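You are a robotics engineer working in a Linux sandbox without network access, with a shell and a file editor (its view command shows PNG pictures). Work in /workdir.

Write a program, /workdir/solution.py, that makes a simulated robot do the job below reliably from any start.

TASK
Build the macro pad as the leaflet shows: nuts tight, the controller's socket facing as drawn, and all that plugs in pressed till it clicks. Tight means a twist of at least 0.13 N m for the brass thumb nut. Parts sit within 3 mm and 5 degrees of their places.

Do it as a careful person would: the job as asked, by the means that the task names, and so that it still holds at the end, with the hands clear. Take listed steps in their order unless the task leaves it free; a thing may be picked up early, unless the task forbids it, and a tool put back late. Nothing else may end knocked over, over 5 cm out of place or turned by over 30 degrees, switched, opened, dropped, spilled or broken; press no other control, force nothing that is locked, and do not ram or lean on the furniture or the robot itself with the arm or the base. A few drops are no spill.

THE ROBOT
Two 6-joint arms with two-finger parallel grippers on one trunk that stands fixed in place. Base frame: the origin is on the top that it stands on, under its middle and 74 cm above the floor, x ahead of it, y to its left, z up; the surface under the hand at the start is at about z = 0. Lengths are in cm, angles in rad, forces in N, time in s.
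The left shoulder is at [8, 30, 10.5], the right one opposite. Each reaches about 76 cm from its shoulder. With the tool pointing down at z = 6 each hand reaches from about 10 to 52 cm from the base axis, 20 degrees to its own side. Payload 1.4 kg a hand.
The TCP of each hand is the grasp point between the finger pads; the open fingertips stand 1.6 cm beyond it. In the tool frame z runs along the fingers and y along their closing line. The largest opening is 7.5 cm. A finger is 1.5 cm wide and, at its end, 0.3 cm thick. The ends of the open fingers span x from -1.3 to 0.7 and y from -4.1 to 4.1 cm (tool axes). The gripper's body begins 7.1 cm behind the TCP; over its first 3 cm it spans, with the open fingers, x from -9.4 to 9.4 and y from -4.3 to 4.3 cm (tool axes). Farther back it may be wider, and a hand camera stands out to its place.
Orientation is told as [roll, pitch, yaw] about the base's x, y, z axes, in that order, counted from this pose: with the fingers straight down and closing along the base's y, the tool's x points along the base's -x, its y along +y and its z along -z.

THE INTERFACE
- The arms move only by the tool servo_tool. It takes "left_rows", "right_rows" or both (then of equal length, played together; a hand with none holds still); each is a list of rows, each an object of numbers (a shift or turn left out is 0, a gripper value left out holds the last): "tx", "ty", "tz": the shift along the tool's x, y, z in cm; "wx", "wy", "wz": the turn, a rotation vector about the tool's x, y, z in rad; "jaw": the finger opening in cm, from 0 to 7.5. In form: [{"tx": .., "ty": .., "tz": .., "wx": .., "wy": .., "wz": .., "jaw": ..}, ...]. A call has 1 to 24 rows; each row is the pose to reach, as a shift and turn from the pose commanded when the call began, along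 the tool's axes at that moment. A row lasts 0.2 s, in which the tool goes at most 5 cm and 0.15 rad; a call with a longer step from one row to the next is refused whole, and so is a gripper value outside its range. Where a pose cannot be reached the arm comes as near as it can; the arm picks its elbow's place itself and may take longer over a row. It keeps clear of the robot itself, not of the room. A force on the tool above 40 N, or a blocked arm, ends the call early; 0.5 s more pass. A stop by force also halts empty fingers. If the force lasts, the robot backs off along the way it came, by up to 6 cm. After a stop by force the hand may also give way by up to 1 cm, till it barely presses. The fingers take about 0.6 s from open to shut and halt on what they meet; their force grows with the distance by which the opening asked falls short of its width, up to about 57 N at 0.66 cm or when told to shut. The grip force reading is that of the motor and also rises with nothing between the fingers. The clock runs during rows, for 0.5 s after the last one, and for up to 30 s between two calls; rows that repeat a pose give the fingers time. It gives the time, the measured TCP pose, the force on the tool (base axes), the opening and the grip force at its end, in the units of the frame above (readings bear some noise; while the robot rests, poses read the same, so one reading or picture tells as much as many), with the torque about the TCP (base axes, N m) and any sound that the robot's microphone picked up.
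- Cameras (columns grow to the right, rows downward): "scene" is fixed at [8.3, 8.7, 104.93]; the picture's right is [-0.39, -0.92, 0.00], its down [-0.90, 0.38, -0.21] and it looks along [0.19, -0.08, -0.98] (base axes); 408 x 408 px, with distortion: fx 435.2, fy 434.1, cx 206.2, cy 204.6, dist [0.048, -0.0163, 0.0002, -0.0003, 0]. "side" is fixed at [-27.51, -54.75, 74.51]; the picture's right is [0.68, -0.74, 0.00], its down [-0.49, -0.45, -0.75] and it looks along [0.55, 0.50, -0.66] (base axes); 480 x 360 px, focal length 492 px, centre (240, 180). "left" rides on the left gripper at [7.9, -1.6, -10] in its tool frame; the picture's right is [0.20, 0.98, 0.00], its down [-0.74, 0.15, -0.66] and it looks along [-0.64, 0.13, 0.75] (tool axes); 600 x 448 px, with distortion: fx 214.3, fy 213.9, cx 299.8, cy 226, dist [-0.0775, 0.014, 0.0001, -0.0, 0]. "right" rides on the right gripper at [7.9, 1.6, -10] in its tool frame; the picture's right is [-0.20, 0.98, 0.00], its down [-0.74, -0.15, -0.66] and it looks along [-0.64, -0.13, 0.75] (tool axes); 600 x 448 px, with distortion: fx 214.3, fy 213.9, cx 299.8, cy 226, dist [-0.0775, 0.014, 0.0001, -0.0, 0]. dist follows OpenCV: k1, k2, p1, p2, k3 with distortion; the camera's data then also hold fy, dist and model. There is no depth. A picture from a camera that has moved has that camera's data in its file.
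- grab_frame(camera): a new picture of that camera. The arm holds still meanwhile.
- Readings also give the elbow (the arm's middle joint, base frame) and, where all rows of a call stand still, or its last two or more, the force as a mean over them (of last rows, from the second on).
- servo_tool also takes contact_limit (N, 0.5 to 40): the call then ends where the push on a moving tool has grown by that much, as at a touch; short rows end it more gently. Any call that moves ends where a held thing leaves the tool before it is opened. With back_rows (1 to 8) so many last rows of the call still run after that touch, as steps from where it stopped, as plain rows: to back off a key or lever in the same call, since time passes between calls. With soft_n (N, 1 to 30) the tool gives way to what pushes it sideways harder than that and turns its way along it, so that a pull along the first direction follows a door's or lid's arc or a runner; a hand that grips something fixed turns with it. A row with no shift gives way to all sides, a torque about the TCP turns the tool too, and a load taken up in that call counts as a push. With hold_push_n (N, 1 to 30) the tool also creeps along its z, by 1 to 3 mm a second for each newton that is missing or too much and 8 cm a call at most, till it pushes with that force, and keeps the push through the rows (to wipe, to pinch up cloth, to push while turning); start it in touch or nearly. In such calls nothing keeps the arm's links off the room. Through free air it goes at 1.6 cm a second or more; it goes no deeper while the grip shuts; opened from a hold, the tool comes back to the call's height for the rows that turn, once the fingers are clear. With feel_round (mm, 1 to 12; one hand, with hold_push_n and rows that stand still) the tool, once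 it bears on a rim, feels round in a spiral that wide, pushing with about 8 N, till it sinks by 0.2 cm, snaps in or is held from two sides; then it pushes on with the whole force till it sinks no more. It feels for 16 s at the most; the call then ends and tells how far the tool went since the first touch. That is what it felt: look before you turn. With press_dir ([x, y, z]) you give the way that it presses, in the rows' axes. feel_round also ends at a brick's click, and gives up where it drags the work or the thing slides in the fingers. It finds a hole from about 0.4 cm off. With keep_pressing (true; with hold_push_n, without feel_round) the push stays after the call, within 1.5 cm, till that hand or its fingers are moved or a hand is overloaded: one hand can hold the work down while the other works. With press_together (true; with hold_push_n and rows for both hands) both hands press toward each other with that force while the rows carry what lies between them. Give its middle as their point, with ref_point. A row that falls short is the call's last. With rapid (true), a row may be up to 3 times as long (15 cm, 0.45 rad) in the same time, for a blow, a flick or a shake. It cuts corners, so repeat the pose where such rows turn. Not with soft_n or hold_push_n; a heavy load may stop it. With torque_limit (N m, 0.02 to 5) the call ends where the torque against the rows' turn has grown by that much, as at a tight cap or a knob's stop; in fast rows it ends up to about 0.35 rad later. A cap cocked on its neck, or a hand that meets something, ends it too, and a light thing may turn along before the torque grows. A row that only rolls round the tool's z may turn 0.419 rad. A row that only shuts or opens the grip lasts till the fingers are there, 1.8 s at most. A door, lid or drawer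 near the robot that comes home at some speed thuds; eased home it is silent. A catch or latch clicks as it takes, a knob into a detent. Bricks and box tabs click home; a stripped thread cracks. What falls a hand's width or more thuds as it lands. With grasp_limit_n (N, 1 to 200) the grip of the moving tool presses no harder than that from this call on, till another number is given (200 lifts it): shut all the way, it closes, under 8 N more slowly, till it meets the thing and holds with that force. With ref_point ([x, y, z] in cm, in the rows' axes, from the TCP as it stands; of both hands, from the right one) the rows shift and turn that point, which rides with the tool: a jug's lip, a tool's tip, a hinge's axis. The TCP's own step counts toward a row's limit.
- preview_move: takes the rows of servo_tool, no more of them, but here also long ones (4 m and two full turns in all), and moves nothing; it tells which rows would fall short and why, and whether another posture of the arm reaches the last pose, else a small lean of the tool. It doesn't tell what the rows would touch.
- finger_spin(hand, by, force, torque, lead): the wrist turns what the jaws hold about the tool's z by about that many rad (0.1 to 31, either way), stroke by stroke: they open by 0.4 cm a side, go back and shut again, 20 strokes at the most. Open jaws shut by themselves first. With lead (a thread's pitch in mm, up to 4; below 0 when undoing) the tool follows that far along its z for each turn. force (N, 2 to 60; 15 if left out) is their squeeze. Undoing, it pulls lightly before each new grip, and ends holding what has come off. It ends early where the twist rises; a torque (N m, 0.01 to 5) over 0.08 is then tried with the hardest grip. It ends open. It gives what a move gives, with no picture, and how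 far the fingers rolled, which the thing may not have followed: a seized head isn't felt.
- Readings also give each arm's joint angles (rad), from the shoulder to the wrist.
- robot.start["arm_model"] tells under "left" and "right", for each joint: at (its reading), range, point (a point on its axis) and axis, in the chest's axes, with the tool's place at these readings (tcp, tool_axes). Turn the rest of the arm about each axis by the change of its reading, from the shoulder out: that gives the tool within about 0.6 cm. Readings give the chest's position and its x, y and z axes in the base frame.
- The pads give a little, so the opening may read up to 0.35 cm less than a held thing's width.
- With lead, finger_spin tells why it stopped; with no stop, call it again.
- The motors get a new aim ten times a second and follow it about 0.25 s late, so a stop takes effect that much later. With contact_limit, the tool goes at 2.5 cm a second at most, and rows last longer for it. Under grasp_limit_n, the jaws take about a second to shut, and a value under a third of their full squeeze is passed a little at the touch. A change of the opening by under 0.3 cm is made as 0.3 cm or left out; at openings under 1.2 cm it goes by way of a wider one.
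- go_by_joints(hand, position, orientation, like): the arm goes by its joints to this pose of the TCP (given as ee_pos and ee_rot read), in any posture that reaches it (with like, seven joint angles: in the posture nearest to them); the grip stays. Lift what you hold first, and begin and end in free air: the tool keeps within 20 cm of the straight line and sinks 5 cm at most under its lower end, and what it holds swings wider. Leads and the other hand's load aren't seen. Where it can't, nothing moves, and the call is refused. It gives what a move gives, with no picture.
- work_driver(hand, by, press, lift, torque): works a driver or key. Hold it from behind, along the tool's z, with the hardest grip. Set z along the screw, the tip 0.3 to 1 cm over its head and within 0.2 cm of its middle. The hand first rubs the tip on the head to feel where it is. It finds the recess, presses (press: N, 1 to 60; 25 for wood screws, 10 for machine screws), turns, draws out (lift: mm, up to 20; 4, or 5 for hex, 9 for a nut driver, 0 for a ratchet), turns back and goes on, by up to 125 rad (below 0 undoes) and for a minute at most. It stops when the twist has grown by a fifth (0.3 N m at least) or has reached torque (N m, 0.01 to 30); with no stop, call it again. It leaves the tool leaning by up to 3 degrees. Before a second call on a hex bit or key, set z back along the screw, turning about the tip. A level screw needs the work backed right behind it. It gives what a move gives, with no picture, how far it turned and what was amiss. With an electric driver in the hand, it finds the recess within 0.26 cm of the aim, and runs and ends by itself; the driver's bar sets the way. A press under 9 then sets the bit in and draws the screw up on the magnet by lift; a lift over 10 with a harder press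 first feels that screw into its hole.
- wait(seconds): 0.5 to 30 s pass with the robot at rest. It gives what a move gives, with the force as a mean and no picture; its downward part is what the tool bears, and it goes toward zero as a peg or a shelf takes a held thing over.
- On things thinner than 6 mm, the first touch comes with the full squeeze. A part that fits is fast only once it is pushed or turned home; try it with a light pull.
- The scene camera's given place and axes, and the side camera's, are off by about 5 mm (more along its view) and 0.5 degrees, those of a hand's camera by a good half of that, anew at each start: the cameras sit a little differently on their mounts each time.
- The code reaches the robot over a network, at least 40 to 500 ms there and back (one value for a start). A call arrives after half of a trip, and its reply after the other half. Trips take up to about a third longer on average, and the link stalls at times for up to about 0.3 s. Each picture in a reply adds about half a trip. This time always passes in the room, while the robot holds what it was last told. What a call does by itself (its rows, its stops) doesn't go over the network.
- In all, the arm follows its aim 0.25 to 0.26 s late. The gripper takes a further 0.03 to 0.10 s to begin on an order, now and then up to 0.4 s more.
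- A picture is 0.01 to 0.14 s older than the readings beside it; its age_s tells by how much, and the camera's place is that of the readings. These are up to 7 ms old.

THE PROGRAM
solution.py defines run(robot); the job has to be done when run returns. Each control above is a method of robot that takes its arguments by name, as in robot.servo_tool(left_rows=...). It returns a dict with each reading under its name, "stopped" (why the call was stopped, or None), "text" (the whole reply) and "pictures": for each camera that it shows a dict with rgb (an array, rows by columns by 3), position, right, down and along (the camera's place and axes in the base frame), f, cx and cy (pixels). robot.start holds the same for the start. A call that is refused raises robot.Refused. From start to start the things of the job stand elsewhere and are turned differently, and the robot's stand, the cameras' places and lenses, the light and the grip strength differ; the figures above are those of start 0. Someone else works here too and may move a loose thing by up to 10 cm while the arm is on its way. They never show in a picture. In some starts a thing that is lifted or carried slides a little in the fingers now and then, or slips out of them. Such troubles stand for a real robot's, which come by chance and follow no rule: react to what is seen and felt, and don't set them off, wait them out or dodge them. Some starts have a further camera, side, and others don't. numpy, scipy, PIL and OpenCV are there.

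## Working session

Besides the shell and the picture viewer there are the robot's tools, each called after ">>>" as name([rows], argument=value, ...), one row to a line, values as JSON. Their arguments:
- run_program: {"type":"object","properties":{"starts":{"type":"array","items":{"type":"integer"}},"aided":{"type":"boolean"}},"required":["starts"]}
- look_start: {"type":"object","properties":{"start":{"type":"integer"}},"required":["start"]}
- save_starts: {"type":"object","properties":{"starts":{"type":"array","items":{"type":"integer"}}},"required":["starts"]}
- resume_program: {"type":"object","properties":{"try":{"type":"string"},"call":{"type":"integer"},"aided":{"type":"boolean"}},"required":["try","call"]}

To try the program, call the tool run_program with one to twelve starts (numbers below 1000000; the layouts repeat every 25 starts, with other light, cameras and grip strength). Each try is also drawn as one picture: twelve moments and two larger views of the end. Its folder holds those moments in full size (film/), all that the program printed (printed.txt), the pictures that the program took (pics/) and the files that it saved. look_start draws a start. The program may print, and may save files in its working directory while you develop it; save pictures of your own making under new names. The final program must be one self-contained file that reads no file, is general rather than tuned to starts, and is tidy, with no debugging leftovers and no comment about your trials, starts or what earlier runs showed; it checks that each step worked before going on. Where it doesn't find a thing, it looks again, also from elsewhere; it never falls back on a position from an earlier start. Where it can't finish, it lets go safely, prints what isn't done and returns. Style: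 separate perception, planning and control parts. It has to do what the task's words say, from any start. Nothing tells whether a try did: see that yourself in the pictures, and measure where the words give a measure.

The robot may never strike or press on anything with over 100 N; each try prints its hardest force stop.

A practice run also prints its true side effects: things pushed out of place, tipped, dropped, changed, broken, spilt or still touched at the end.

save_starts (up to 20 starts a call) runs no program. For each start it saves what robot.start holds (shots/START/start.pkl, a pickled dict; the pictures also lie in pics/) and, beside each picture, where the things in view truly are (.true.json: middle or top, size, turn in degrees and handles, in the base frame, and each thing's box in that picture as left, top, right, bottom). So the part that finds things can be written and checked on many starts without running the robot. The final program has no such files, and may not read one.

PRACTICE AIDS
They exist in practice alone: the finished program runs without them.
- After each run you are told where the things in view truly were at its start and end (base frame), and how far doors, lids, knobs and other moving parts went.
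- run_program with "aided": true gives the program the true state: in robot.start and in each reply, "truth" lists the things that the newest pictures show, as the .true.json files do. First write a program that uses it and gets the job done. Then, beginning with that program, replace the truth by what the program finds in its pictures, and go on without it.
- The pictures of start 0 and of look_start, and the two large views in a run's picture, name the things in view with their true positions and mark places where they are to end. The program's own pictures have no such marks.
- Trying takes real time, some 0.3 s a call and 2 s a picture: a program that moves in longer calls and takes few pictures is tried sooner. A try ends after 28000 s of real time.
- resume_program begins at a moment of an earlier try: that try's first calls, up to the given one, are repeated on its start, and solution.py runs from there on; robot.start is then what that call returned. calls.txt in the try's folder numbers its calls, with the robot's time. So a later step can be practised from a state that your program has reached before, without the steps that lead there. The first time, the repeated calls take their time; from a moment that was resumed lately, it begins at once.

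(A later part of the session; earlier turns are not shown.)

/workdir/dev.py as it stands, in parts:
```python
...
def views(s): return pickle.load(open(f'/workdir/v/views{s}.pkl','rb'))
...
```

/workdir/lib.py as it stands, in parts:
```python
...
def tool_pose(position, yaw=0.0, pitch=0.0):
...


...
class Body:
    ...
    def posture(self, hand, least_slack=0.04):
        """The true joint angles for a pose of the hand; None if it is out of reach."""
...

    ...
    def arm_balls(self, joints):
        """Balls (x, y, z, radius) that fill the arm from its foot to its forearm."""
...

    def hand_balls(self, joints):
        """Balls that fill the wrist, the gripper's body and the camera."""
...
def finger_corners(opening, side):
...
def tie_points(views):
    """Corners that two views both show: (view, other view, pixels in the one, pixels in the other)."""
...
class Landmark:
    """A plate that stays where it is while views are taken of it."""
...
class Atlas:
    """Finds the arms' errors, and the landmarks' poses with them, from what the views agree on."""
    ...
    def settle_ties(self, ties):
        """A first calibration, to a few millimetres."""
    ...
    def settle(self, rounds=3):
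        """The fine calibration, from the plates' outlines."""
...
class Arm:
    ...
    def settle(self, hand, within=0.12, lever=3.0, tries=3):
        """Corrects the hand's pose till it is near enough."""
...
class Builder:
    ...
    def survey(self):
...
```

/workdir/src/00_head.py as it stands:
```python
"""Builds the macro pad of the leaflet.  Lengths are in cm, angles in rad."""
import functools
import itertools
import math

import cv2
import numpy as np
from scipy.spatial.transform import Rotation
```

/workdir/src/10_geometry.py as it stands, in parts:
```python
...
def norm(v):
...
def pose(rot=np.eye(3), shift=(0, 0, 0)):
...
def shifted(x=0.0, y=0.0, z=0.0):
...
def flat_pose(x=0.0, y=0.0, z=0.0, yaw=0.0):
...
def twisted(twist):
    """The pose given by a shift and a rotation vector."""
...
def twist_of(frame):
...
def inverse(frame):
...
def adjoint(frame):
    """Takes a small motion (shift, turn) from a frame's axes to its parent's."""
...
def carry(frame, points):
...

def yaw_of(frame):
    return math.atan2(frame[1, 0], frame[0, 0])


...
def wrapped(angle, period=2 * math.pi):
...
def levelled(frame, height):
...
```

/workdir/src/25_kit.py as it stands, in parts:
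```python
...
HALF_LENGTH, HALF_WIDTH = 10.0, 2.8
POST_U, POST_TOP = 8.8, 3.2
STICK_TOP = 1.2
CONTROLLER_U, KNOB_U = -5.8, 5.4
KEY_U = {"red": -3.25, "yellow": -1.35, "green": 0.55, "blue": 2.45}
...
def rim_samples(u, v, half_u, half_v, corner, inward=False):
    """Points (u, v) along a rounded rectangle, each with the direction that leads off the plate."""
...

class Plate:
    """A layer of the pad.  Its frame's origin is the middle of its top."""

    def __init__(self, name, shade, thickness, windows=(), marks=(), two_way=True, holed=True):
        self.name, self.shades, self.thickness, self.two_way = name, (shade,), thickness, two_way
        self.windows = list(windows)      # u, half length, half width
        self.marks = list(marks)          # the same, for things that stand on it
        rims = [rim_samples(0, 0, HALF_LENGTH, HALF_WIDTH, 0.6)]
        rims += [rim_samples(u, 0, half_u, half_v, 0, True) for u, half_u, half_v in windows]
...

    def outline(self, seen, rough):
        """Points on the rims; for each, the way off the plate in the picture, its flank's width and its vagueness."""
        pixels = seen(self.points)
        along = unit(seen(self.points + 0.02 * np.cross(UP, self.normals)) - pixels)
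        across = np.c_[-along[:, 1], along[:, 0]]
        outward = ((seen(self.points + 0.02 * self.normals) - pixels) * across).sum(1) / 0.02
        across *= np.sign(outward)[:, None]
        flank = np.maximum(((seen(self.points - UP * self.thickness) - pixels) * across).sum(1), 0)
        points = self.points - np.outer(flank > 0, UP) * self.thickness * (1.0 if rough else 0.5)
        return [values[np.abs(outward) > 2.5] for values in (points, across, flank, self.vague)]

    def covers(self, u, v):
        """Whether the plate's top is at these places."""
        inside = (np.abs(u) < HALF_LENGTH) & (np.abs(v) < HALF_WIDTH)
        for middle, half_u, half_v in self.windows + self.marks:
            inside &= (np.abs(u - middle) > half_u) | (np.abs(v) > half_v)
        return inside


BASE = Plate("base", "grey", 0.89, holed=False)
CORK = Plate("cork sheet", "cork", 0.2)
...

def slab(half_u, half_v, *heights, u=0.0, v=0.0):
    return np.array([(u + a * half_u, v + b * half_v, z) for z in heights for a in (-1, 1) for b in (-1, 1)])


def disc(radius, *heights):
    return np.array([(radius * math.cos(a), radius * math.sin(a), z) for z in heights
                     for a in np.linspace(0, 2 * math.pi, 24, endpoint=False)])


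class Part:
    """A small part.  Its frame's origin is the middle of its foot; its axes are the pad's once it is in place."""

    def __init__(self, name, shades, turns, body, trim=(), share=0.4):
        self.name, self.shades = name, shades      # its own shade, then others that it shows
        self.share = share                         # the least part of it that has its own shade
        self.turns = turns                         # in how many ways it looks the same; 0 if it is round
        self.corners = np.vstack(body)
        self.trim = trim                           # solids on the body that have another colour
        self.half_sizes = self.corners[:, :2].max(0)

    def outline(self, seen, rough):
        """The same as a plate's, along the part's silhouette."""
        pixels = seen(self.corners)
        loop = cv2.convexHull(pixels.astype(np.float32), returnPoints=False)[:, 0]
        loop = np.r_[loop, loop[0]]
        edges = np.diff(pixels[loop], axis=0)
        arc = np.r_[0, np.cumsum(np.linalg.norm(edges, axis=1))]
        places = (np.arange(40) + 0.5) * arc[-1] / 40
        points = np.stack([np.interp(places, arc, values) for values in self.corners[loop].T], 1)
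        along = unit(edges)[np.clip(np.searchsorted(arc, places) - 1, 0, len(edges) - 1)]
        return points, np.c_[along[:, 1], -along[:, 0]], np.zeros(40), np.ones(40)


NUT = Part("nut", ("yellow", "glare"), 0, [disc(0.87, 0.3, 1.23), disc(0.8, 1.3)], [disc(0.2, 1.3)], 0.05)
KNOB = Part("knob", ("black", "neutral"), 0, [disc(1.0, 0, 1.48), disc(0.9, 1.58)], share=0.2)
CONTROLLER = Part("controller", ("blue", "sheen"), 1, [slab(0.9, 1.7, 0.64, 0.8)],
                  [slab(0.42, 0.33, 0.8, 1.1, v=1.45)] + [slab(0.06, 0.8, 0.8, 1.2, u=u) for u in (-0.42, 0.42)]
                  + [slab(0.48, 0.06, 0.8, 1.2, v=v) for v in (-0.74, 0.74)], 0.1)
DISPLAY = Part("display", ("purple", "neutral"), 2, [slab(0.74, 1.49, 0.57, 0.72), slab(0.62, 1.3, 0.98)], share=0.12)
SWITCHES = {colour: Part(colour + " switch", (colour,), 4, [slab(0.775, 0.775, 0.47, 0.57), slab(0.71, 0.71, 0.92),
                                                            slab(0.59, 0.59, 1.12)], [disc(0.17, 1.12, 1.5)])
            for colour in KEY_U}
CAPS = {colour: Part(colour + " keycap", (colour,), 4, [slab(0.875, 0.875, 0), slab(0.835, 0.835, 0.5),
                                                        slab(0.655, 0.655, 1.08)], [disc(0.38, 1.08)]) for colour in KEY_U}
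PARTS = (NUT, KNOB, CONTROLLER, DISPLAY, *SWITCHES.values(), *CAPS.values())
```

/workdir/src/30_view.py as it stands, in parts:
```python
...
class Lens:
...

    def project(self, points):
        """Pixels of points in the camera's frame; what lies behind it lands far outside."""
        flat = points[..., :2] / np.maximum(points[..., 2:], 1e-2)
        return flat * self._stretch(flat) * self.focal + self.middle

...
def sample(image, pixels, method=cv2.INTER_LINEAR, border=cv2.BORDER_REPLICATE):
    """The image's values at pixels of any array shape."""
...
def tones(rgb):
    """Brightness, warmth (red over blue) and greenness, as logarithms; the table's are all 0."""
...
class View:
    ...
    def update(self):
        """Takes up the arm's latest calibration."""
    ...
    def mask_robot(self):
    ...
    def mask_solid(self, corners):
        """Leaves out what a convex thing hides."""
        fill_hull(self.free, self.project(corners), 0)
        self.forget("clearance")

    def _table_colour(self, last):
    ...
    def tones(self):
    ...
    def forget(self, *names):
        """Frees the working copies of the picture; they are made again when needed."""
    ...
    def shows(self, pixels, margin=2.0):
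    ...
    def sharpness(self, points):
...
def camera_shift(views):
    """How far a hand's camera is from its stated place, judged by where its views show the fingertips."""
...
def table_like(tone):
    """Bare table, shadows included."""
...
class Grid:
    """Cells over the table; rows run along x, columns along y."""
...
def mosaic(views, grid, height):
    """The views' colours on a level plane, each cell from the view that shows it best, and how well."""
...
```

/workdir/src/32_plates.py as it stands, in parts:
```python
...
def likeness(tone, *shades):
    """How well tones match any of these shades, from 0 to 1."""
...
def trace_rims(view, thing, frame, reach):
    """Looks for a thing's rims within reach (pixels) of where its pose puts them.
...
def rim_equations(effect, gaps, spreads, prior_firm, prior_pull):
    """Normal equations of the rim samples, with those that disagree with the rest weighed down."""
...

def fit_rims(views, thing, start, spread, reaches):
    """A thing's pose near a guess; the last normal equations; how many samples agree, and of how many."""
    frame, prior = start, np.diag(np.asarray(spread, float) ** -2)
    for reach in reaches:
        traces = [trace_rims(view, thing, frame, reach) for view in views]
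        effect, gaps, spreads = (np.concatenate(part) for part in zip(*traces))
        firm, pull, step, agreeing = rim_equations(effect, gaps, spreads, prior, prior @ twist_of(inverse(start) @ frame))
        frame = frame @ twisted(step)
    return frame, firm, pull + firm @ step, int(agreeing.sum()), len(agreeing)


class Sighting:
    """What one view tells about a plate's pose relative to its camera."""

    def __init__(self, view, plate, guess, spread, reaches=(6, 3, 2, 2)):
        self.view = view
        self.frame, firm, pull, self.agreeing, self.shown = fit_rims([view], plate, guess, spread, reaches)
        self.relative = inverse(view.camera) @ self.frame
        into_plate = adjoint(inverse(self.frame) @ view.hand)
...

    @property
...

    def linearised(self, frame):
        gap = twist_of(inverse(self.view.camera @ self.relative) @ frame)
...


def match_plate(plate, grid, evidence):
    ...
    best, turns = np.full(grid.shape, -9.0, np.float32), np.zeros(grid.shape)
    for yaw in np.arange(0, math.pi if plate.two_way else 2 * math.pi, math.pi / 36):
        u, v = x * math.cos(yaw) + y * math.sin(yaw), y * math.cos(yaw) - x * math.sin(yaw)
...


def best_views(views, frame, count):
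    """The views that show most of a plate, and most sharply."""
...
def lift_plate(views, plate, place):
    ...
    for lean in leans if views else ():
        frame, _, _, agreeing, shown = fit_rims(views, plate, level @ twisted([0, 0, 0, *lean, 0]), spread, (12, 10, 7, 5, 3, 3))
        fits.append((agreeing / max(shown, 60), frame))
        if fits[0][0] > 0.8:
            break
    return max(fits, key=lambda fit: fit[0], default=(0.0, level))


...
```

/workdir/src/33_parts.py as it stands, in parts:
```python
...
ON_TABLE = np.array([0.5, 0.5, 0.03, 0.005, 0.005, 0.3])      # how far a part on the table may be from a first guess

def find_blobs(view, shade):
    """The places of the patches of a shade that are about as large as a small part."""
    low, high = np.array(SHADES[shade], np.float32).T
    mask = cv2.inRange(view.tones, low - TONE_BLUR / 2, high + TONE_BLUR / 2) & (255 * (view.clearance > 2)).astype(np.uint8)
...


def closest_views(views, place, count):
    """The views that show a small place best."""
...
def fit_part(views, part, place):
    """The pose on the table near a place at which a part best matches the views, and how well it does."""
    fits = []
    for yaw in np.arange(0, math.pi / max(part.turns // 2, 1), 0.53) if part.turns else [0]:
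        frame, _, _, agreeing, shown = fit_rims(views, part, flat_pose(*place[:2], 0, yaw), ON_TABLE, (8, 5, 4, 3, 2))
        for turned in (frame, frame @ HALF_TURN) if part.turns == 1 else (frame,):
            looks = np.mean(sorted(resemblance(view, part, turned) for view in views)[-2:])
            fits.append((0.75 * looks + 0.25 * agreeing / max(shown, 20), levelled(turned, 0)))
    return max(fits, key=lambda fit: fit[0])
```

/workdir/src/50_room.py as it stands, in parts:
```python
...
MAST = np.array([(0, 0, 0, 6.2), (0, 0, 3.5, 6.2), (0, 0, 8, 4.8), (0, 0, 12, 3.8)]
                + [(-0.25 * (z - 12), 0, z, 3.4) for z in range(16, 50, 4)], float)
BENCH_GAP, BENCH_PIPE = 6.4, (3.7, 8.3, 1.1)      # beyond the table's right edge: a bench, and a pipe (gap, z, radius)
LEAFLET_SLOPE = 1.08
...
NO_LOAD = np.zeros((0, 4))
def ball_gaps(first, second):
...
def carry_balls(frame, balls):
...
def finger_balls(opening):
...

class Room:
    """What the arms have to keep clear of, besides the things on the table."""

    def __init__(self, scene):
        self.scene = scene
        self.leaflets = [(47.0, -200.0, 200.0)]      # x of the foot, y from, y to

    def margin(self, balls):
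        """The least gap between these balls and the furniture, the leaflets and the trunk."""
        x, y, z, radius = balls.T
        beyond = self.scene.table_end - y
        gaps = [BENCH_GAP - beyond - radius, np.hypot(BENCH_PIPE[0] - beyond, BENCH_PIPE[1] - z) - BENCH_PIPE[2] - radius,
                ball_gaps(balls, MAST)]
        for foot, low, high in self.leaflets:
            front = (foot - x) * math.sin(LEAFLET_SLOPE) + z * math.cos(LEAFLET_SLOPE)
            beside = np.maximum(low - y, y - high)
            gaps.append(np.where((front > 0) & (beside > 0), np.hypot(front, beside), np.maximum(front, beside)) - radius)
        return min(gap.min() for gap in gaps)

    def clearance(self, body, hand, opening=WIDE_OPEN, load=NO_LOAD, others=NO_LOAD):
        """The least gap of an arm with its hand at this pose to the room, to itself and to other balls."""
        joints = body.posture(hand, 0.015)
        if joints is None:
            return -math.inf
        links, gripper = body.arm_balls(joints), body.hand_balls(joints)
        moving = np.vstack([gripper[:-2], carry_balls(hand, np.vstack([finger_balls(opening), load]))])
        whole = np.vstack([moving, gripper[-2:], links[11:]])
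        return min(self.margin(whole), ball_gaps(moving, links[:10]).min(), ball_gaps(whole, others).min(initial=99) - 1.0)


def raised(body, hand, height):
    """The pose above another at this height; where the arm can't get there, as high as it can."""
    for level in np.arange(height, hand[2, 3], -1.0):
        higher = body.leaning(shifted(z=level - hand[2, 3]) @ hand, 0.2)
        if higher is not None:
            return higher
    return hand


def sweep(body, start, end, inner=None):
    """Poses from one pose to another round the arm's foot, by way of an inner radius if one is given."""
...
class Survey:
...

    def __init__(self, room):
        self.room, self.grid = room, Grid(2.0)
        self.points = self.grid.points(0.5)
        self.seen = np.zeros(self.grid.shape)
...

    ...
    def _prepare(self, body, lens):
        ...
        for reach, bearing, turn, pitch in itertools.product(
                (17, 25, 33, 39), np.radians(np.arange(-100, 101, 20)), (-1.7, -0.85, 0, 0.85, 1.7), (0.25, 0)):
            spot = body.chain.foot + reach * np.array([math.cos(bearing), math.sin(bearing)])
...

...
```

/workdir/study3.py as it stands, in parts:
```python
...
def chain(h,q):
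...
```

View /workdir/start0/pics/000_side.png

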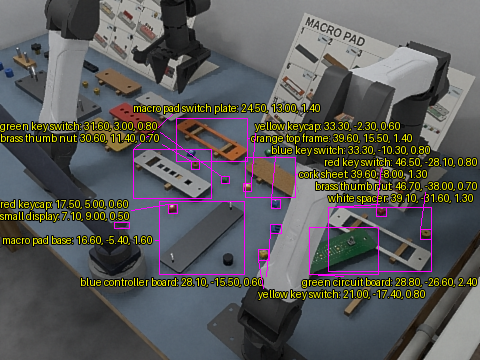

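```bash
cd /workdir; cp -r src src_old4; python - <<'EOF'
s=open('src/25_kit.py').read()
a=s.index('class Plate:'); b=s.index('    def outline(self, seen, rough):\n        """Points on the rims')
s=s[:a]+'''def slab(half_u, half_v, *heights, u=0.0, v=0.0):
    return np.array([(u + a * half_u, v + b * half_v, z) for z in heights for a in (-1, 1) for b in (-1, 1)])


def disc(radius, *heights):
    return np.array([(radius * math.cos(a), radius * math.sin(a), z) for z in heights
                     for a in np.linspace(0, 2 * math.pi, 24, endpoint=False)])


class Plate:
    """A layer of the pad.  Its frame's origin is the middle of its top."""

    half_sizes = np.array([HALF_LENGTH, HALF_WIDTH])
    balls = np.array([(u, v, 0, 1.2) for u in np.linspace(-9, 9, 7) for v in (-1.8, 1.8)])

    def __init__(self, name, shade, thickness, windows=(), fittings=(), telltales=(), top=0.0, holed=True):
        self.name, self.shades, self.thickness = name, (shade,), thickness
        self.windows = list(windows)                     # u, half length, half width
        self.fittings = list(fittings)                   # the same, for things that stand on it
        self.telltales = np.array(telltales)             # points that have its shade only if it is turned end for end
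        self.turns = 1 if len(telltales) else 2          # in how many ways it looks the same
        self.rest, self.top = thickness, top             # its frame's height on the table; its top's height in its frame
        self.corners = slab(HALF_LENGTH + 0.1, HALF_WIDTH + 0.1, 0, -thickness)
        rims = [rim_samples(0, 0, HALF_LENGTH, HALF_WIDTH, 0.6)]
        rims += [rim_samples(u, 0, half_u, half_v, 0, True) for u, half_u, half_v in windows]
        rims += [rim_samples(u, 0, 0.3, 0.3, 0.3, True) for u in (-POST_U, POST_U) if holed]
        samples = np.vstack(rims)
        self.points, self.normals = (np.c_[samples[:, i:i + 2], np.zeros(len(samples))] for i in (0, 2))
        self.vague = 1.0 + (np.abs(np.abs(samples[:, 0]) - POST_U) + np.abs(samples[:, 1]) < 0.5)

'''+s[b:]
s=s.replace("self.windows + self.marks","self.windows + self.fittings")
a=s.index('BASE = Plate('); b=s.index('class Part:')
s=s[:a]+'''BASE = Plate("base", "grey", 0.89, top=POST_TOP - 0.89, holed=False)
CORK = Plate("cork sheet", "cork", 0.2)
BOARD = Plate("circuit board", "board", 0.16, fittings=[(CONTROLLER_U, 0.85, 1.6), (KNOB_U, 0.6, 0.6)], top=2.0,
              telltales=np.vstack([slab(0.15, 0.3, 0.6, u=KNOB_U + 0.2), slab(0.4, 1.45, 0.35, u=CONTROLLER_U)]))
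SPACER = Plate("spacer", "white", 0.2, [(0, 7.15, 2.0)])
SWITCH_PLATE = Plate("switch plate", "white", 0.3,
                     [(CONTROLLER_U, 1.0, 1.8), (KNOB_U, 0.75, 0.75)] + [(u, 0.7, 0.7) for u in KEY_U.values()],
                     telltales=np.vstack([slab(0.4, 1.25, 0, u=CONTROLLER_U), slab(0.05, 0.3, 0, u=-3.55)]))
TOP_FRAME = Plate("top frame", "orange", 0.3, [(0, 7.15, 2.0)])
LAYERS = (BASE, CORK, BOARD, SPACER, SWITCH_PLATE, TOP_FRAME)
LAYER_TOP = dict(zip(LAYERS, np.cumsum([plate.thickness for plate in LAYERS])))
HALF_TURN = flat_pose(yaw=math.pi)


'''+s[b:]
s=s.replace('''        self.half_sizes = self.corners[:, :2].max(0)
''','''        self.half_sizes, self.rest, self.top = self.corners[:, :2].max(0), 0.0, self.corners[:, 2].max()
        self.balls = np.array([(0, 0, 0.8, 1.0)])
''')
s=s.replace('("purple", "neutral"), 2','("purple", "neutral", "black"), 2')
s=s.replace("POST_U, POST_TOP = 8.8, 3.2\n","POST_U, POST_TOP, PAD_TOP = 8.8, 3.2, 3.8\n")
s=s.rstrip()+'''


class Seat:
    """Where a small part goes."""

    def __init__(self, part, layer, u, height, rim, mouth):
        self.part, self.layer = part, layer      # the layer that carries it
        self.place = np.array([u, 0.0, height])
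        self.rim = rim                           # how much higher the part stands if it misses the seat
        self.drop = rim - mouth                  # how far it sinks from there once it has found it


NUT_SEATS = [Seat(NUT, BASE, u, 2.05, 1.15, 0.53) for u in (-POST_U, POST_U)]
PLUG_SEATS = ([Seat(CONTROLLER, BOARD, CONTROLLER_U, 1.25, 0.5, 0.14), Seat(DISPLAY, BOARD, CONTROLLER_U, 2.05, 0.38, 0.16)]
              + [Seat(SWITCHES[colour], SWITCH_PLATE, u, 1.25, 0.5, 0.14) for colour, u in KEY_U.items()]
              + [Seat(CAPS[colour], SWITCH_PLATE, u, 2.42, 0.33, 0.13) for colour, u in KEY_U.items()]
              + [Seat(KNOB, BOARD, KNOB_U, 2.2, 1.05, 0.1)])


def turned_like(thing, frame, other):
    """Of the poses in which a thing looks as it does in the one given, the nearest to another."""
    gap = wrapped(yaw_of(other) - yaw_of(frame))
    return frame @ flat_pose(yaw=gap - wrapped(gap, 2 * math.pi / thing.turns) if thing.turns else gap)


'''
open('src/25_kit.py','w').write(s)

s=open('src/30_view.py').read()
s=s.replace('''        self.forget("clearance")
''','''        self.forget("clearance", "bare")
''')
s=s.replace('''    def project(self, points):
        return self.lens.project(carry(inverse(self.camera), points))
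''','''    def retire(self):
        """Frees the picture; only where it shows bare table is kept."""
        self.bare = self.bare
        self.forget("raw", "free", "rgb", "tones", "clearance")

    def project(self, points):
        return self.lens.project(carry(inverse(self.camera), points))
''')
open('src/30_view.py','w').write(s)

s=open('src/32_plates.py').read()
s=s.replace("math.pi if plate.two_way else 2 * math.pi, math.pi / 36","2 * math.pi / plate.turns, math.pi / 36")
s=s.replace('''    """A thing's pose near a guess; the last normal equations; how many samples agree, and of how many."""
    frame, prior = start, np.diag(np.asarray(spread, float) ** -2)
    for reach in reaches:
        traces = [trace_rims(view, thing, frame, reach) for view in views]
        effect, gaps, spreads = (np.concatenate(part) for part in zip(*traces))
        firm, pull, step, agreeing = rim_equations(effect, gaps, spreads, prior, prior @ twist_of(inverse(start) @ frame))
        frame = frame @ twisted(step)
    return frame, firm, pull + firm @ step, int(agreeing.sum()), len(agreeing)
''','XXX')
a=s.index('def fit_rims'); b=s.index('class Sighting')
s=s[:a]+'''class Fit:
    """The pose near a guess at which a thing's rims best match some views."""

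    def __init__(self, views, thing, guess, spread, reaches):
        self.frame, prior = guess, np.diag(np.asarray(spread, float) ** -2)
        for reach in reaches:
            traces = [trace_rims(view, thing, self.frame, reach) for view in views]
            effect, gaps, spreads = (np.concatenate(part) for part in zip(*traces))
            prior_pull = prior @ twist_of(inverse(guess) @ self.frame)
            self.firm, pull, step, agreeing = rim_equations(effect, gaps, spreads, prior, prior_pull)
            self.frame = self.frame @ twisted(step)
        self.pull = pull + self.firm @ step
        self.agreeing, self.shown = int(agreeing.sum()), len(agreeing)      # how many samples agree, and of how many
        crosswise = agreeing[np.abs(effect[:, 0]) > np.abs(effect[:, 1])]
        self.good = self.agreeing >= 25 and agreeing.mean() > 0.45 and crosswise.sum() >= max(3, 0.35 * len(crosswise))


class Sighting(Fit):
    """What one view tells about a plate's pose relative to its camera."""

    def __init__(self, view, plate, guess, spread):
        super().__init__([view], plate, guess, spread * np.array([1, 1, 1, 0.12, 0.08, 0.08]), (8, 5, 3, 2, 2))
        self.view, self.relative = view, inverse(view.camera) @ self.frame
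        into_plate = adjoint(inverse(self.frame) @ view.hand)
        noise = into_plate @ np.diag(VIEW_NOISE ** 2) @ into_plate.T
        loosen = np.linalg.inv(np.eye(6) + self.firm @ noise)
        self.firm, self.pull = loosen @ self.firm, loosen @ self.pull

'''+s[s.index('    def linearised'):]
s=s.replace('''        frame, _, _, agreeing, shown = fit_rims(views, plate, level @ twisted([0, 0, 0, *lean, 0]), spread, (12, 10, 7, 5, 3, 3))
        fits.append((agreeing / max(shown, 60), frame))
        if fits[0][0] > 0.8:
            break
    return max(fits, key=lambda fit: fit[0], default=(0.0, level))
''','''        fit = Fit(views, plate, level @ twisted([0, 0, 0, *lean, 0]), spread, (12, 10, 7, 5, 3, 3))
        fits.append((fit.agreeing / max(fit.shown, 60), fit.frame))
        if fits[0][0] > 0.8:
            break
    share, frame = max(fits, key=lambda fit: fit[0], default=(0.0, level))
    return share, frame @ HALF_TURN if plate.turns == 1 and facing(views, plate, frame) < 0 else frame


def facing(views, plate, frame):
    """Above 0 if the views show a plate's ends where this pose puts them, below 0 if they are the other way round."""
    looks = []
    for turned in (frame @ HALF_TURN, frame):
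        seen = [(view, view.project(carry(turned, plate.telltales))) for view in views]
        alike = [likeness(sample(view.tones, pixels), *plate.shades)[view.shows(pixels)] for view, pixels in seen]
        looks.append(np.concatenate(alike + [[0.5]]).mean())
    return looks[0] - looks[1]
''')
open('src/32_plates.py','w').write(s)

s=open('src/33_parts.py').read()
s=s.replace('''        frame, _, _, agreeing, shown = fit_rims(views, part, flat_pose(*place[:2], 0, yaw), ON_TABLE, (8, 5, 4, 3, 2))
        for turned in (frame, frame @ HALF_TURN) if part.turns == 1 else (frame,):''','''        fit = Fit(views, part, flat_pose(*place[:2], 0, yaw), ON_TABLE, (8, 5, 4, 3, 2))
        for turned in (fit.frame, fit.frame @ HALF_TURN) if part.turns == 1 else (fit.frame,):''')
s=s.replace("0.25 * agreeing / max(shown, 20), levelled(turned, 0)))\n    return max(fits, key=lambda fit: fit[0])","0.25 * fit.agreeing / max(fit.shown, 20), levelled(turned, 0)))\n    return Find(part, *max(fits, key=lambda fit: fit[0]))")
s=s.replace('''"""The pose on the table near a place at which a part best matches the views, and how well it does."""''','''"""The pose on the table near a place at which a part best matches the views."""''')
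s=s.replace('''

def find_blobs''','''
Find = collections.namedtuple("Find", "part score frame")


def find_blobs''')
s=s.rstrip()+'''


def find_parts(views, shades, allowed):
    """For each patch of these shades in an allowed place, the part that it is most like."""
    finds = []
    for shade in shades:
        places = np.vstack([find_blobs(view, shade) for view in views])
        places = places[allowed(places[:, 0], places[:, 1])]
        while len(places):
            close = np.linalg.norm(places[:, None] - places, axis=-1) < 1.0
            place = np.median(places[close[close.sum(1).argmax()]], 0)
            places = places[np.linalg.norm(places - place, axis=1) > 1.6]
            near = closest_views(views, place, 3)
            if near:
                fits = [fit_part(near, part, place) for part in PARTS if shade in part.shades]
                finds.append(max(fits, key=lambda find: find.score))
    kept = []
    for find in sorted(finds, key=lambda find: -find.score):
        if find.score > find.part.least and all(distance(find.frame, other.frame) > 1.4 for other in kept):
            kept.append(find)
    return kept


'''
open('src/33_parts.py','w').write(s)

s=open('src/25_kit.py').read()
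s=s.replace("trim=(), share=0.4):","trim=(), share=0.4, least=0.55):")
s=s.replace('''        self.share = share                         # the least part of it that has its own shade
''','''        self.share = share                         # the least part of it that has its own shade
        self.least = least                         # the least score at which something counts as this part
''')
s=s.replace("for v in (-0.74, 0.74)], 0.1)","for v in (-0.74, 0.74)], share=0.1, least=0.4)").replace("[disc(0.2, 1.3)], 0.05)","[disc(0.2, 1.3)], share=0.05)")
s=s.replace("disc(0.9, 1.58)], share=0.2)","disc(0.9, 1.58)], share=0.2, least=0.7)").replace("slab(0.62, 1.3, 0.98)], share=0.12)","slab(0.62, 1.3, 0.98)], share=0.12, least=0.65)")
open('src/25_kit.py','w').write(s)

s=open('src/10_geometry.py').read()
s=s.replace('''def yaw_of(frame):''','''def distance(first, second):
    """How far apart two poses are, seen from above."""
    return norm(first[:2, 3] - second[:2, 3])


def yaw_of(frame):''')
open('src/10_geometry.py','w').write(s)
s=open('src/00_head.py').read()
s=s.replace("import functools","import collections\nimport functools")
open('src/00_head.py','w').write(s)
EOF
cat > src/40_scene.py <<'EOF'
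# ================================================================ perception: the whole table

def table_end(views):
    """The y at which the table ends on the right, as far as it has been seen."""
    grid = Grid(1.0, (0, 48), (-110, -28))
    rgb, worth = mosaic(views, grid, 0.0)
    seen = worth > 0.8
    share = (table_like(tones(rgb)) & seen).sum(0) / np.maximum(seen.sum(0), 8)
    bare = np.convolve(share, np.ones(3) / 3, "same") < 0.15
    return float(grid.y[0, np.nonzero(bare[:-1])[0].max(initial=0)] + 2)


def over(thing, frame, points, margin):
    """Which points lie over or under a thing, and how far above its frame's plane."""
    local = carry(inverse(frame), points)
    return (np.abs(local[..., :2]) < thing.half_sizes + margin).all(-1), local[..., 2]


class Scene:
    """All that the views have told about the table."""

    def __init__(self, bodies):
        self.atlas = Atlas(bodies)
        self.views = []              # those that tell where the table is bare
        self.marks = {}              # plate: Landmark, for the plates that lie open to view
        self.finds = []              # what looks like loose small parts
        self.last_seen = {}          # thing: pose, for things that are lost
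        self.top = None              # the pad's highest layer so far
        self.pad_in_top = None       # the pad's frame, whose origin is the middle of its foot, in that layer's
        self.table_end = -40.0       # y of the table's right edge; other furniture stands beyond it
        self.kit_end = 40.0          # y beyond which things belong to another job
        self.leaflets = np.array([(47.0, y) for y in range(-100, 60, 2)])      # points along the leaflets' feet

    @property
    def pad(self):
        return levelled(self.marks[self.top].frame @ self.pad_in_top, 0)

    def in_kit(self, x, y, slack=0.0):
        return (x > -3) & (x < 62) & (y > self.table_end) & (y < self.kit_end + slack)

    def calibrate(self, views):
        """Finds the arms' errors and the plates in the views of a first survey."""
        self.views, self.atlas.views = list(views), list(views)
        for body in self.atlas.bodies:
            body.mount = shifted(*camera_shift([view for view in views if view.body is body])) @ body.mount
        for view in views:
            view.update()
            view.mask_robot()
        self.atlas.settle_ties(tie_points(views))
        self.table_end = table_end(views)
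        self.find_plates((TOP_FRAME,), views)
        if TOP_FRAME in self.marks:
            self.kit_end = self.marks[TOP_FRAME].frame[1, 3] + 14
        self.find_plates((SWITCH_PLATE, BOARD, SPACER, CORK, BASE), views)
        for _ in range(2):
            for plate, mark in self.marks.items():
                sightings = [Sighting(view, plate, mark.frame, 0.3) for view in best_views(views, mark.frame, 12)]
                mark.sightings = [sighting for sighting in sightings if sighting.good]
            self.atlas.settle(4)
        self.take_stock(views)

    def take_stock(self, views):
        """Finds the small parts and the leaflets in the views of a whole survey."""
        self.views, self.finds = list(views), []
        self.find_parts(PARTS, views)
        grid = Grid(1.0, (43, 64), (self.table_end + 2, 50))
        points = grid.points(0.3)
        blocked = (~self.vacant(points) & (self.heights(points, 1.0) == 0)).astype(np.uint8)
        blocked = cv2.morphologyEx(blocked, cv2.MORPH_CLOSE, np.ones((1, 3)))
        blocked = cv2.morphologyEx(blocked, cv2.MORPH_OPEN, np.ones((5, 15)), borderValue=1)
        blocked[-1] = 1
        self.leaflets = np.c_[grid.x[blocked.argmax(0), 0] - 0.5, grid.y[0]]

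    def find_plates(self, plates, views, slack=0.0):
        others = [mark.frame for plate, mark in self.marks.items() if plate not in plates]
        found = find_plates(views, plates, lambda x, y: self.in_kit(x, y, slack) & (x < 52), others)
        for plate, (frame, share) in found.items():
            if share > 0.45:
                self.note(plate, turned_like(plate, frame, self.last_seen.get(plate, frame)))

    def find_parts(self, parts, views, near=None):
        def allowed(x, y):
            return self.in_kit(x, y) if near is None else self.in_kit(x, y, 10) & (np.hypot(x - near[0, 3], y - near[1, 3]) < 14)

        fresh = find_parts(views, sorted({part.shades[0] for part in parts} | ({"black"} if DISPLAY in parts else set())), allowed)
        self.finds = fresh + [old for old in self.finds if all(distance(old.frame, new.frame) > 1.4 for new in fresh)]

    def search(self, thing, views, near):
        """Looks for a lost thing in these views, near a place or everywhere."""
        if thing in LAYERS:
            self.find_plates((thing,), views, 10.0)
        else:
            self.find_parts((thing,), views, near)

    def note(self, plate, frame):
        """Takes a plate as a landmark from now on."""
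        heights = (plate.thickness,) if plate is BASE else (plate.thickness, STICK_TOP + plate.thickness)
        self.marks[plate] = Landmark(frame, (LAYER_TOP[plate],) if plate is self.top else heights)
        self.atlas.landmarks.append(self.marks[plate])

    def note_top(self, plate, frame, pad):
        """Takes a plate as the pad's highest layer."""
        self.marks.pop(self.top, None)
        self.top, self.pad_in_top = plate, inverse(levelled(frame, LAYER_TOP[plate])) @ pad
        self.note(plate, frame)

    def lose(self, thing, frame):
        """Forgets that a thing is at this pose."""
        self.last_seen[thing] = frame
        self.marks.pop(thing, None)
        self.finds = [find for find in self.finds if find.part is not thing or distance(find.frame, frame) > 1.4]

    def whereabouts(self, thing):
        """A thing's pose; None if it is not known."""
        if thing in LAYERS:
            return self.marks[thing].frame if thing in self.marks else None
        finds = [find for find in self.finds if find.part is thing]
        return max(finds, key=lambda find: find.score).frame if finds else None

    def confirm(self, thing, frame, view):
        """A thing's pose as a close view shows it; None if it is not where it was thought to be."""
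        if thing in LAYERS:
            sighting = Sighting(view, thing, frame, 0.3)
            if sighting.good and (thing.turns > 1 or facing([view], thing, sighting.frame) > -0.15):
                return sighting.frame
            self.lose(thing, frame)
            return None
        self.lose(thing, frame)
        self.find_parts((thing,), [view], frame)
        near = [turned_like(thing, find.frame, frame) for find in self.finds if find.part is thing]
        return next((seen for seen in near if norm(twist_of(inverse(frame) @ seen) * [1, 1, 1, 4, 4, 4]) < 1.0), None)

    def add(self, view):
        """Takes in a new view."""
        self.views.append(view)
        self.atlas.views.append(view)
        for plate, mark in self.marks.items():
            if best_views([view], mark.frame, 1):
                sighting = Sighting(view, plate, mark.frame, 0.2)
                if sighting.good:
                    mark.sightings.append(sighting)
        self.atlas.settle(1)
        for old in self.atlas.views[-20:-1]:
            old.forget()
        for old in self.atlas.views[:-20]:
            old.retire()

    def mask_pad(self, view):
        if self.top in self.marks:
            view.mask_solid(carry(self.pad, np.vstack([slab(HALF_LENGTH + 0.2, HALF_WIDTH + 0.2, 0, LAYER_TOP[self.top]),
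                                                       slab(POST_U + 1, 1.5, PAD_TOP)])))

    def things(self):
        """Each thing whose pose is known, with that pose."""
        best = {part: sorted((find for find in self.finds if find.part is part), key=lambda find: -find.score) for part in PARTS}
        return ([(plate, mark.frame) for plate, mark in self.marks.items()]
                + [(part, find.frame) for part, finds in best.items() for find in finds[:2 if part is NUT else 1]])

    def heights(self, points, margin, but=()):
        """How high the known things, but for those at these poses, reach at these points."""
        tops = np.zeros(points.shape[:-1])
        for thing, frame in self.things():
            if all(distance(frame, other) > 0.5 or abs(frame[2, 3] - other[2, 3]) > 0.1 for other in but):
                inside, above = over(thing, frame, points, margin)
                tops = np.maximum(tops, inside * (PAD_TOP if thing is self.top else points[..., 2] - above + thing.top))
        return tops

    def lying_on(self, plate):
        """The loose plate that lies on this one, if there is any."""
        points = carry(self.marks[plate].frame, [(u, v, 0) for u in np.linspace(-9.8, 9.8, 21) for v in (-2.6, 0, 2.6)])
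        for other, mark in self.marks.items():
            inside, above = over(other, mark.frame, points, 0.0)
            if other not in (plate, self.top) and inside.any() and np.median(above[inside]) < 0:
                return other
        return None

    def vacant(self, points):
        """Whether some view sees bare table through each of these points."""
        seen = np.zeros(points.shape[:-1], bool)
        for view in self.views:
            seen |= (sample(view.bare, view.project(points), cv2.INTER_NEAREST, cv2.BORDER_CONSTANT) > 0) & (view.sharpness(points) > 4)
        return seen


EOF
grep -n "fit_rims\|plate_corners\|two_way" src/*.py
```

```text
(no output)
```

```bash
cd /workdir; python - <<'EOF'
s=open('src/40_scene.py').read()
s=s.replace('''but for those at these poses, reach''','''but for these, reach''')
s=s.replace("            if all(distance(frame, other) > 0.5 or abs(frame[2, 3] - other[2, 3]) > 0.1 for other in but):","            if thing not in but:")
open('src/40_scene.py','w').write(s)

s=open('src/50_room.py').read()
a=s.index('class Room:'); b=s.index('def raised')
s=s[:a]+'''class Room:
    """What the arms have to keep clear of."""

    def __init__(self, scene):
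        self.scene = scene

    def margin(self, balls):
        """The least gap between these balls and the furniture, the leaflets and the trunk."""
        x, y, z, radius = balls.T
        beyond = self.scene.table_end - y
        gaps = [BENCH_GAP - beyond - radius, np.hypot(BENCH_PIPE[0] - beyond, BENCH_PIPE[1] - z) - BENCH_PIPE[2] - radius,
                ball_gaps(balls, MAST)]
        if x.max() > 35:
            feet, places = self.scene.leaflets.T[:, :, None]
            front = (feet - x) * math.sin(LEAFLET_SLOPE) + z * math.cos(LEAFLET_SLOPE)
            gaps.append(np.hypot(np.maximum(front, 0), np.maximum(np.abs(y - places) - 1, 0)) - radius)
        return min(gap.min() for gap in gaps)

    def headroom(self, balls):
        """The least gap between these balls and the things on the table."""
        low = balls[balls[:, 2] - balls[:, 3] < 6]
        return (low[:, 2] - low[:, 3] - np.maximum(self.scene.heights(low[:, :3], 1.5), 1.2)).min() if len(low) else math.inf

    def clearance(self, body, hand, opening=WIDE_OPEN, load=NO_LOAD, others=NO_LOAD):
        """The least gap of an arm with its hand at this pose to the room, to itself and to other balls."""
        joints = body.posture(hand, 0.015)
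        if joints is None:
            return -math.inf
        links, gripper = body.arm_balls(joints), body.hand_balls(joints)
        moving = np.vstack([gripper[:-2], carry_balls(hand, np.vstack([finger_balls(opening), load]))])
        whole = np.vstack([moving, gripper[-2:], links[11:]])
        return min(self.margin(whole), self.headroom(gripper), ball_gaps(moving, links[:10]).min(),
                   ball_gaps(whole, others).min(initial=99) - 1.0)

    def parking(self, body):
        """Where a hand waits."""
        for bearing in np.sign(body.chain.foot[1]) * np.radians([45, 30, 15, 0]):
            hand = tool_pose([*(body.chain.foot + 22 * np.array([math.cos(bearing), math.sin(bearing)])), 11], bearing)
            if self.clearance(body, hand) > 3.5:
                break
        return hand


'''+s[b:]
s=s.replace('''    def __init__(self, room):
        self.room, self.grid = room, Grid(2.0)
''','''    def __init__(self, room, variant):
        self.room, self.grid, self.variant = room, Grid(2.0), variant
''')
s=s.replace("np.radians(np.arange(-100, 101, 20))","np.radians(np.arange(-100, 101, 20) + 7 * self.variant % 20)")
open('src/50_room.py','w').write(s)
EOF
cat > src/55_grasps.py <<'EOF'
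# ================================================================ planning: grasps

HARDEST = 200.0
PLATE_GRIP = 15.0
PLATE_BITE = 0.5          # how far the fingertips reach past the middle of a plate's edge, if the table lets them
NUT_OPENING = 3.2
ALONG, ACROSS = (0.0, math.pi), (math.pi / 2, -math.pi / 2)      # the hand's yaws at which its fingers close along v, along u
PITCHES = (0.0, -0.2, 0.2, -0.4, 0.4, -0.55, 0.55, -0.7, 0.7)

# For fitting a part: how high over its foot the fingertips end, and the hand's yaws that leave the fingers room on the pad.
FITTING = {NUT: (0.4, ()), KNOB: (0.5, ALONG), CONTROLLER: (0.8, ACROSS), DISPLAY: (0.45, ALONG + ACROSS),
           **{part: (0.78, ALONG) for part in SWITCHES.values()}, **{part: (0.4, ALONG) for part in CAPS.values()}}


class Grasp:
    """A way to hold a thing."""

    def __init__(self, tips, yaw, pitch, width, gap, cost, force=HARDEST, fitting=True, touching=False):
        self.hand = tool_pose(tips, yaw, pitch) @ shifted(z=-FINGERTIP)      # in the thing's frame
        self.yaw, self.cost, self.force = yaw, cost + 3 * abs(pitch), force
        self.width, self.opening = width, width + gap
        self.fitting = fitting        # whether the thing can be built in as it is held
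        self.touching = touching      # whether the fingertips are set on something before they shut

    def sweep(self):
        """Points in the hand's frame that the fingers' ends take up as they come down open and shut."""
        across = (self.width / 2 + 0.35, self.opening / 2 + 0.1, self.opening / 2 + 0.45)
        along = ((-0.6, 1.4), (0, 1.4), (0.65, 1.4), (-1.2, 0.7), (0.7, 0.7), (-2.4, -0.7), (-0.8, -0.7), (0.7, -0.7), (-3.3, -1.8))
        return np.array([(x, side * y, z) for x, z in along for y in across for side in (-1, 1)])


def fingertips(opening):
    return np.vstack([finger_corners(opening, side)[:4] for side in (-1, 1)])


def plate_grasps(plate, frame):
    """Ways to take a plate: by its long edges, and the circuit board also by its encoder."""
    grasps, heavy = [], plate is BASE
    for yaw, pitch, u in itertools.product(ALONG, PITCHES, (0, -1, 1) if heavy else (0, -1.6, 1.6, -3.2, 3.2, -4.8, 4.8)):
        tips = np.array([u, 0, -plate.thickness / 2]) + PLATE_BITE * tool_pose([0, 0, 0], yaw, pitch)[:3, 2]
        grasp = Grasp(tips, yaw, pitch, 2 * HALF_WIDTH - 0.05, 1.25, (1.0 if heavy else 0.3) * abs(u), HARDEST if heavy else PLATE_GRIP)
        lowest = carry(frame @ grasp.hand, fingertips(grasp.opening))[:, 2].min()
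        grasp.hand = shifted(z=max(-lowest, 0) / frame[2, 2]) @ grasp.hand
        grasp.cost, grasp.touching = grasp.cost + 2 * max(-lowest, 0), lowest < 0.15
        grasps.append(grasp)
    if plate is BOARD:
        grasps += [Grasp([KNOB_U, 0, 0.17 + 0.4 * abs(pitch)], yaw, pitch, 1.15, 1.2, 0.8)
                   for yaw in ALONG + ACROSS for pitch in (0, -0.2, 0.2, -0.4)]
    return grasps


@functools.cache
def part_grasps(part):
    """Ways to take a small part: upright ones with which it can be fitted, and any with which it can be moved."""
    grasps, tips = [], [0, 0, FITTING[part][0]]
    for yaw in ALONG + ACROSS if part.turns else np.arange(-5, 7) * math.pi / 6:
        width = 2 * part.half_sizes[0 if yaw in ACROSS else 1] - 0.12
        if part is not CONTROLLER:
            grasps.append(Grasp(tips, yaw, 0, width, 1.0, 0))
        elif yaw in ACROSS:
            grasps.append(Grasp(tips, yaw, 0, 0.89, 0.56, 0, touching=True))      # by the header on its board
        grasps += [Grasp([0, 0, 0.3 + 0.55 * abs(pitch)], yaw, pitch, width, 1.1, 0.3 * width, fitting=False) for pitch in PITCHES]
    return grasps


# ================================================================ planning: moves

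Move = collections.namedtuple("Move", "cost body grasp target")


class Planner:
    """Chooses the arm, the grasp and the place for each move.

    Where a thing may go is given as its landings: a function of an arm's body and a grasp that lists (cost, pose).
    """

    def __init__(self, room, bodies):
        self.room, self.scene, self.bodies = room, room.scene, bodies
        self.tried = []      # poses in which a hand has gone for something
        self.others = {}
        for body, other in zip(bodies, bodies[::-1]):
            joints = other.posture(room.parking(other))
            self.others[body] = np.vstack([other.arm_balls(joints), other.hand_balls(joints)])

    def strain(self, body, hand, opening, load=NO_LOAD):
        """The cost of working with the hand in this pose and just above it; infinite where that can't be done."""
        gap = self.room.clearance(body, hand, opening, load, self.others[body])
        if gap > 0.1:
            gap = min(gap, self.room.clearance(body, shifted(z=3.5) @ hand, opening, load, self.others[body]))
        if gap <= 0.1:
            return math.inf
        slack = min(body.slack(body.posture(place, 0)).min() for place in (hand, shifted(z=3.5) @ hand))
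        return 1.5 * max(1.5 - gap, 0) + 4 * max(0.2 - slack, 0) if slack > 0.04 else math.inf

    def obstruction(self, hands, grasps, but):
        """For each pose of a hand with its grasp, the cost of what is or may be in the fingers' way."""
        points = np.array([carry(hand, grasp.sweep()) for hand, grasp in zip(hands, grasps)])
        struck = (points[..., 2] < self.scene.heights(points, 0.15, but)) & (points[..., 2] > 0)
        unsure = (points[..., 2] < 1.8) & ~self.scene.vacant(points)
        return 0.08 * unsure.sum(1) + 3.0 * struck.any(1) + 0.5 * struck.sum(1)

    def moves(self, thing, frame, landings):
        """All the ways to take a thing at this pose to one of its landings."""
        for grasp in plate_grasps(thing, frame) if thing in LAYERS else part_grasps(thing):
            load = carry_balls(inverse(grasp.hand), thing.balls) if thing in LAYERS else NO_LOAD
            for body in self.bodies:
                if body.posture(frame @ grasp.hand) is not None:
                    cost, target = min(landings(body, grasp), key=lambda landing: landing[0], default=(math.inf, None))
                    if cost < math.inf:
                        cost += grasp.cost + self.strain(body, frame @ grasp.hand, grasp.opening, load[:0])
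                    if cost < math.inf:
                        yield Move(cost, body, grasp, target)

    def ranked(self, thing, frame, landings):
        """Those moves, the safest first."""
        moves = list(self.moves(thing, frame, landings))
        if not moves:
            return []
        hands = [frame @ move.grasp.hand for move in moves]
        costs = self.obstruction(hands, [move.grasp for move in moves], (thing,))
        costs += [1.5 * sum(norm(twist_of(inverse(hand) @ old) * [1, 1, 1, 4, 4, 4]) < 0.7 for old in self.tried) for hand in hands]
        return sorted((move._replace(cost=move.cost + cost) for move, cost in zip(moves, costs)), key=lambda move: move.cost)

    def stack_landings(self, plate, pad):
        """A plate's poses on the stack, in the pad's frame."""
        def landings(body, grasp):
            for turn in (np.eye(4), HALF_TURN)[:plate.turns]:
                target = shifted(z=LAYER_TOP[plate]) @ turn
                hand = pad @ target @ grasp.hand
                cost = self.strain(body, shifted(z=0.7) @ hand, grasp.opening)
                if cost < math.inf:
                    points = carry(shifted(z=0.4) @ hand, grasp.sweep())
                    yield cost + 3.0 * (points[:, 2] < self.scene.heights(points, 0.15, (plate, self.scene.top, BASE))).any(), target
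        return landings

    def stroke(self, body, seat, pad):
        """The least and the greatest yaw between which a hand can turn a nut."""
        place = carry(pad, seat.place + [0, 0, 0.5 + FINGERTIP])
        away = place[:2] - body.chain.foot
        yaws = math.atan2(away[1], away[0]) + np.arange(-1.95, 2.0, 0.15)
        easy = [self.strain(body, tool_pose(place, yaw), NUT_OPENING) < 1.4 for yaw in yaws]
        runs = [[yaw for yaw, _ in run] for good, run in itertools.groupby(zip(yaws, easy), lambda pair: pair[1]) if good]
        run = max(runs, key=len, default=[0.0])
        spare = max(run[-1] - run[0] - 3.0, 0) / 2
        return run[0] + spare, run[-1] - spare

    def approaches(self, body, seat, pad):
        """The yaws on the pad at which a hand can serve a seat, each with its cost."""
        if seat.part is NUT:
            low, high = self.stroke(body, seat, pad)
            return [(4 / (high - low) - 1.3, high - yaw_of(pad))] if high - low > 1.4 else []
        tips = seat.place + [0, 0, FITTING[seat.part][0] + FINGERTIP]
        costs = [(self.strain(body, pad @ tool_pose(tips, yaw), 3.5), yaw) for yaw in FITTING[seat.part][1]]
        return [(cost + 0.3 * (yaw != 0), yaw) for cost, yaw in costs if cost < math.inf]

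    def seat_landings(self, seat, pad):
        """A small part's poses in its seat, in the pad's frame."""
        approaches, turns = {body: self.approaches(body, seat, pad) for body in self.bodies}, seat.part.turns

        def landings(body, grasp):
            return [(cost, flat_pose(*seat.place, yaw - grasp.yaw)) for cost, yaw in approaches[body]
                    if grasp.fitting and (turns == 0 or abs(wrapped(yaw - grasp.yaw, 2 * math.pi / turns)) < 0.1)]
        return landings

    def hardship(self, pad):
        """The cost of the worst seat of a pad that stands here."""
        worst = 0.0
        for seat in NUT_SEATS + [PLUG_SEATS[i] for i in (0, 2, 5, -1)]:
            costs = [cost for body in self.bodies for cost, _ in self.approaches(body, seat, pad)]
            worst = max(worst, min(costs, default=math.inf))
            if worst == math.inf:
                break
        return worst

    def pad_on(self, base):
        """The pad's frame on a base at this pose, turned the way that is less work."""
        def work(pad):
            jobs = [(plate, self.stack_landings(plate, pad)) for plate in (BOARD, SWITCH_PLATE)]
            jobs.append((CONTROLLER, self.seat_landings(PLUG_SEATS[0], pad)))
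            known = [(thing, self.scene.whereabouts(thing), landings) for thing, landings in jobs]
            return self.hardship(pad) + sum(min([move.cost for move in self.moves(*job)] + [4.0 if job[0] in LAYERS else 1.5])
                                            for job in known if job[1] is not None)
        return min((levelled(base, 0), levelled(base, 0) @ HALF_TURN), key=work)

    def free_places(self, thing, frame, margin):
        """Poses on the table with bare table all round, the handiest first."""
        grid = Grid(1.0, (0, 48), (self.scene.table_end, self.scene.kit_end))
        points = grid.points(0.7)
        free = self.scene.vacant(points) | over(thing, frame, points, 1.0)[0] & (frame[2, 3] < thing.rest + 0.3)
        free = (free & (self.scene.heights(points, 0.5, (thing,) if thing in LAYERS else ()) == 0)).astype(np.uint8)
        reach = np.min([np.abs(np.linalg.norm(points[..., :2] - body.chain.foot, axis=-1) - 28) for body in self.bodies], 0)
        costs = 0.05 * np.maximum(reach - 5, 0) + 0.04 * np.linalg.norm(points[..., :2] - frame[:2, 3], axis=-1)
        window, places = Grid(1.0, (-13, 14), (-13, 14)).points(0), []
        for turn in np.arange(-5, 7) * math.pi / 6:
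            yaw = yaw_of(frame) + turn
            footprint = over(thing, flat_pose(yaw=yaw), window, margin)[0].astype(np.uint8)
            cells = np.argwhere(cv2.erode(free, footprint, borderValue=0))
            places += [(costs[i, j] + 0.1 * abs(turn), i, j, yaw) for i, j in cells if thing in LAYERS or i % 2 == j % 2 == 0]
        return [flat_pose(grid.x[i, j], grid.y[i, j], thing.rest, yaw) for _, i, j, yaw in sorted(places)]

    def onto_table(self, thing, frame, holds, useful):
        """The first of these moves that can end on a free place of the table that is useful; None if none can."""
        for margin in (1.6, 1.0) if thing in LAYERS else (2.6, 1.8):
            for target in self.free_places(thing, frame, margin):
                for move in holds:
                    load = carry_balls(inverse(move.grasp.hand), thing.balls)
                    if self.strain(move.body, target @ move.grasp.hand, move.grasp.opening, load) < 1.0:
                        if useful(target):
                            return move._replace(target=target)
                        break
        return None

    def aside(self, thing, frame, useful):
        """A move that puts a thing on a free place of the table that is useful; None if there is none."""
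        moves = self.ranked(thing, frame, lambda body, grasp: [(0.0, None)])
        holds = [move for body in self.bodies for move in [move for move in moves if move.body is body][:2]]
        return self.onto_table(thing, frame, [move for move in moves if any(move is hold for hold in holds)
                                              and move.cost < moves[0].cost + 2.5], useful)

    def next_move(self, thing, frame, landings):
        """The next move on a thing's way to one of its landings, and whether it is the last."""
        def direct(place):
            return any(move.cost < 1.5 for move in self.moves(thing, place, landings))

        def handier(place):
            return abs(place[1, 3]) < abs(frame[1, 3]) - 4 and 18 < place[0, 3] < 36

        moves = self.ranked(thing, frame, landings)
        if moves and moves[0].cost < 4.0:
            return moves[0], True
        relay = self.aside(thing, frame, direct)
        if moves and (relay is None or relay.cost + 1.5 > moves[0].cost):
            return moves[0], True
        return relay or self.aside(thing, frame, handier), False


EOF
sed -i 's/            load = carry_balls(inverse(grasp.hand), thing.balls) if thing in LAYERS else NO_LOAD\n//' src/55_grasps.py
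python - <<'EOF'
s=open('/workdir/src/55_grasps.py').read()
s=s.replace("            load = carry_balls(inverse(grasp.hand), thing.balls) if thing in LAYERS else NO_LOAD\n","").replace("grasp.opening, load[:0])","grasp.opening)")
open('/workdir/src/55_grasps.py','w').write(s)
EOF
```

```text
(no output)
```

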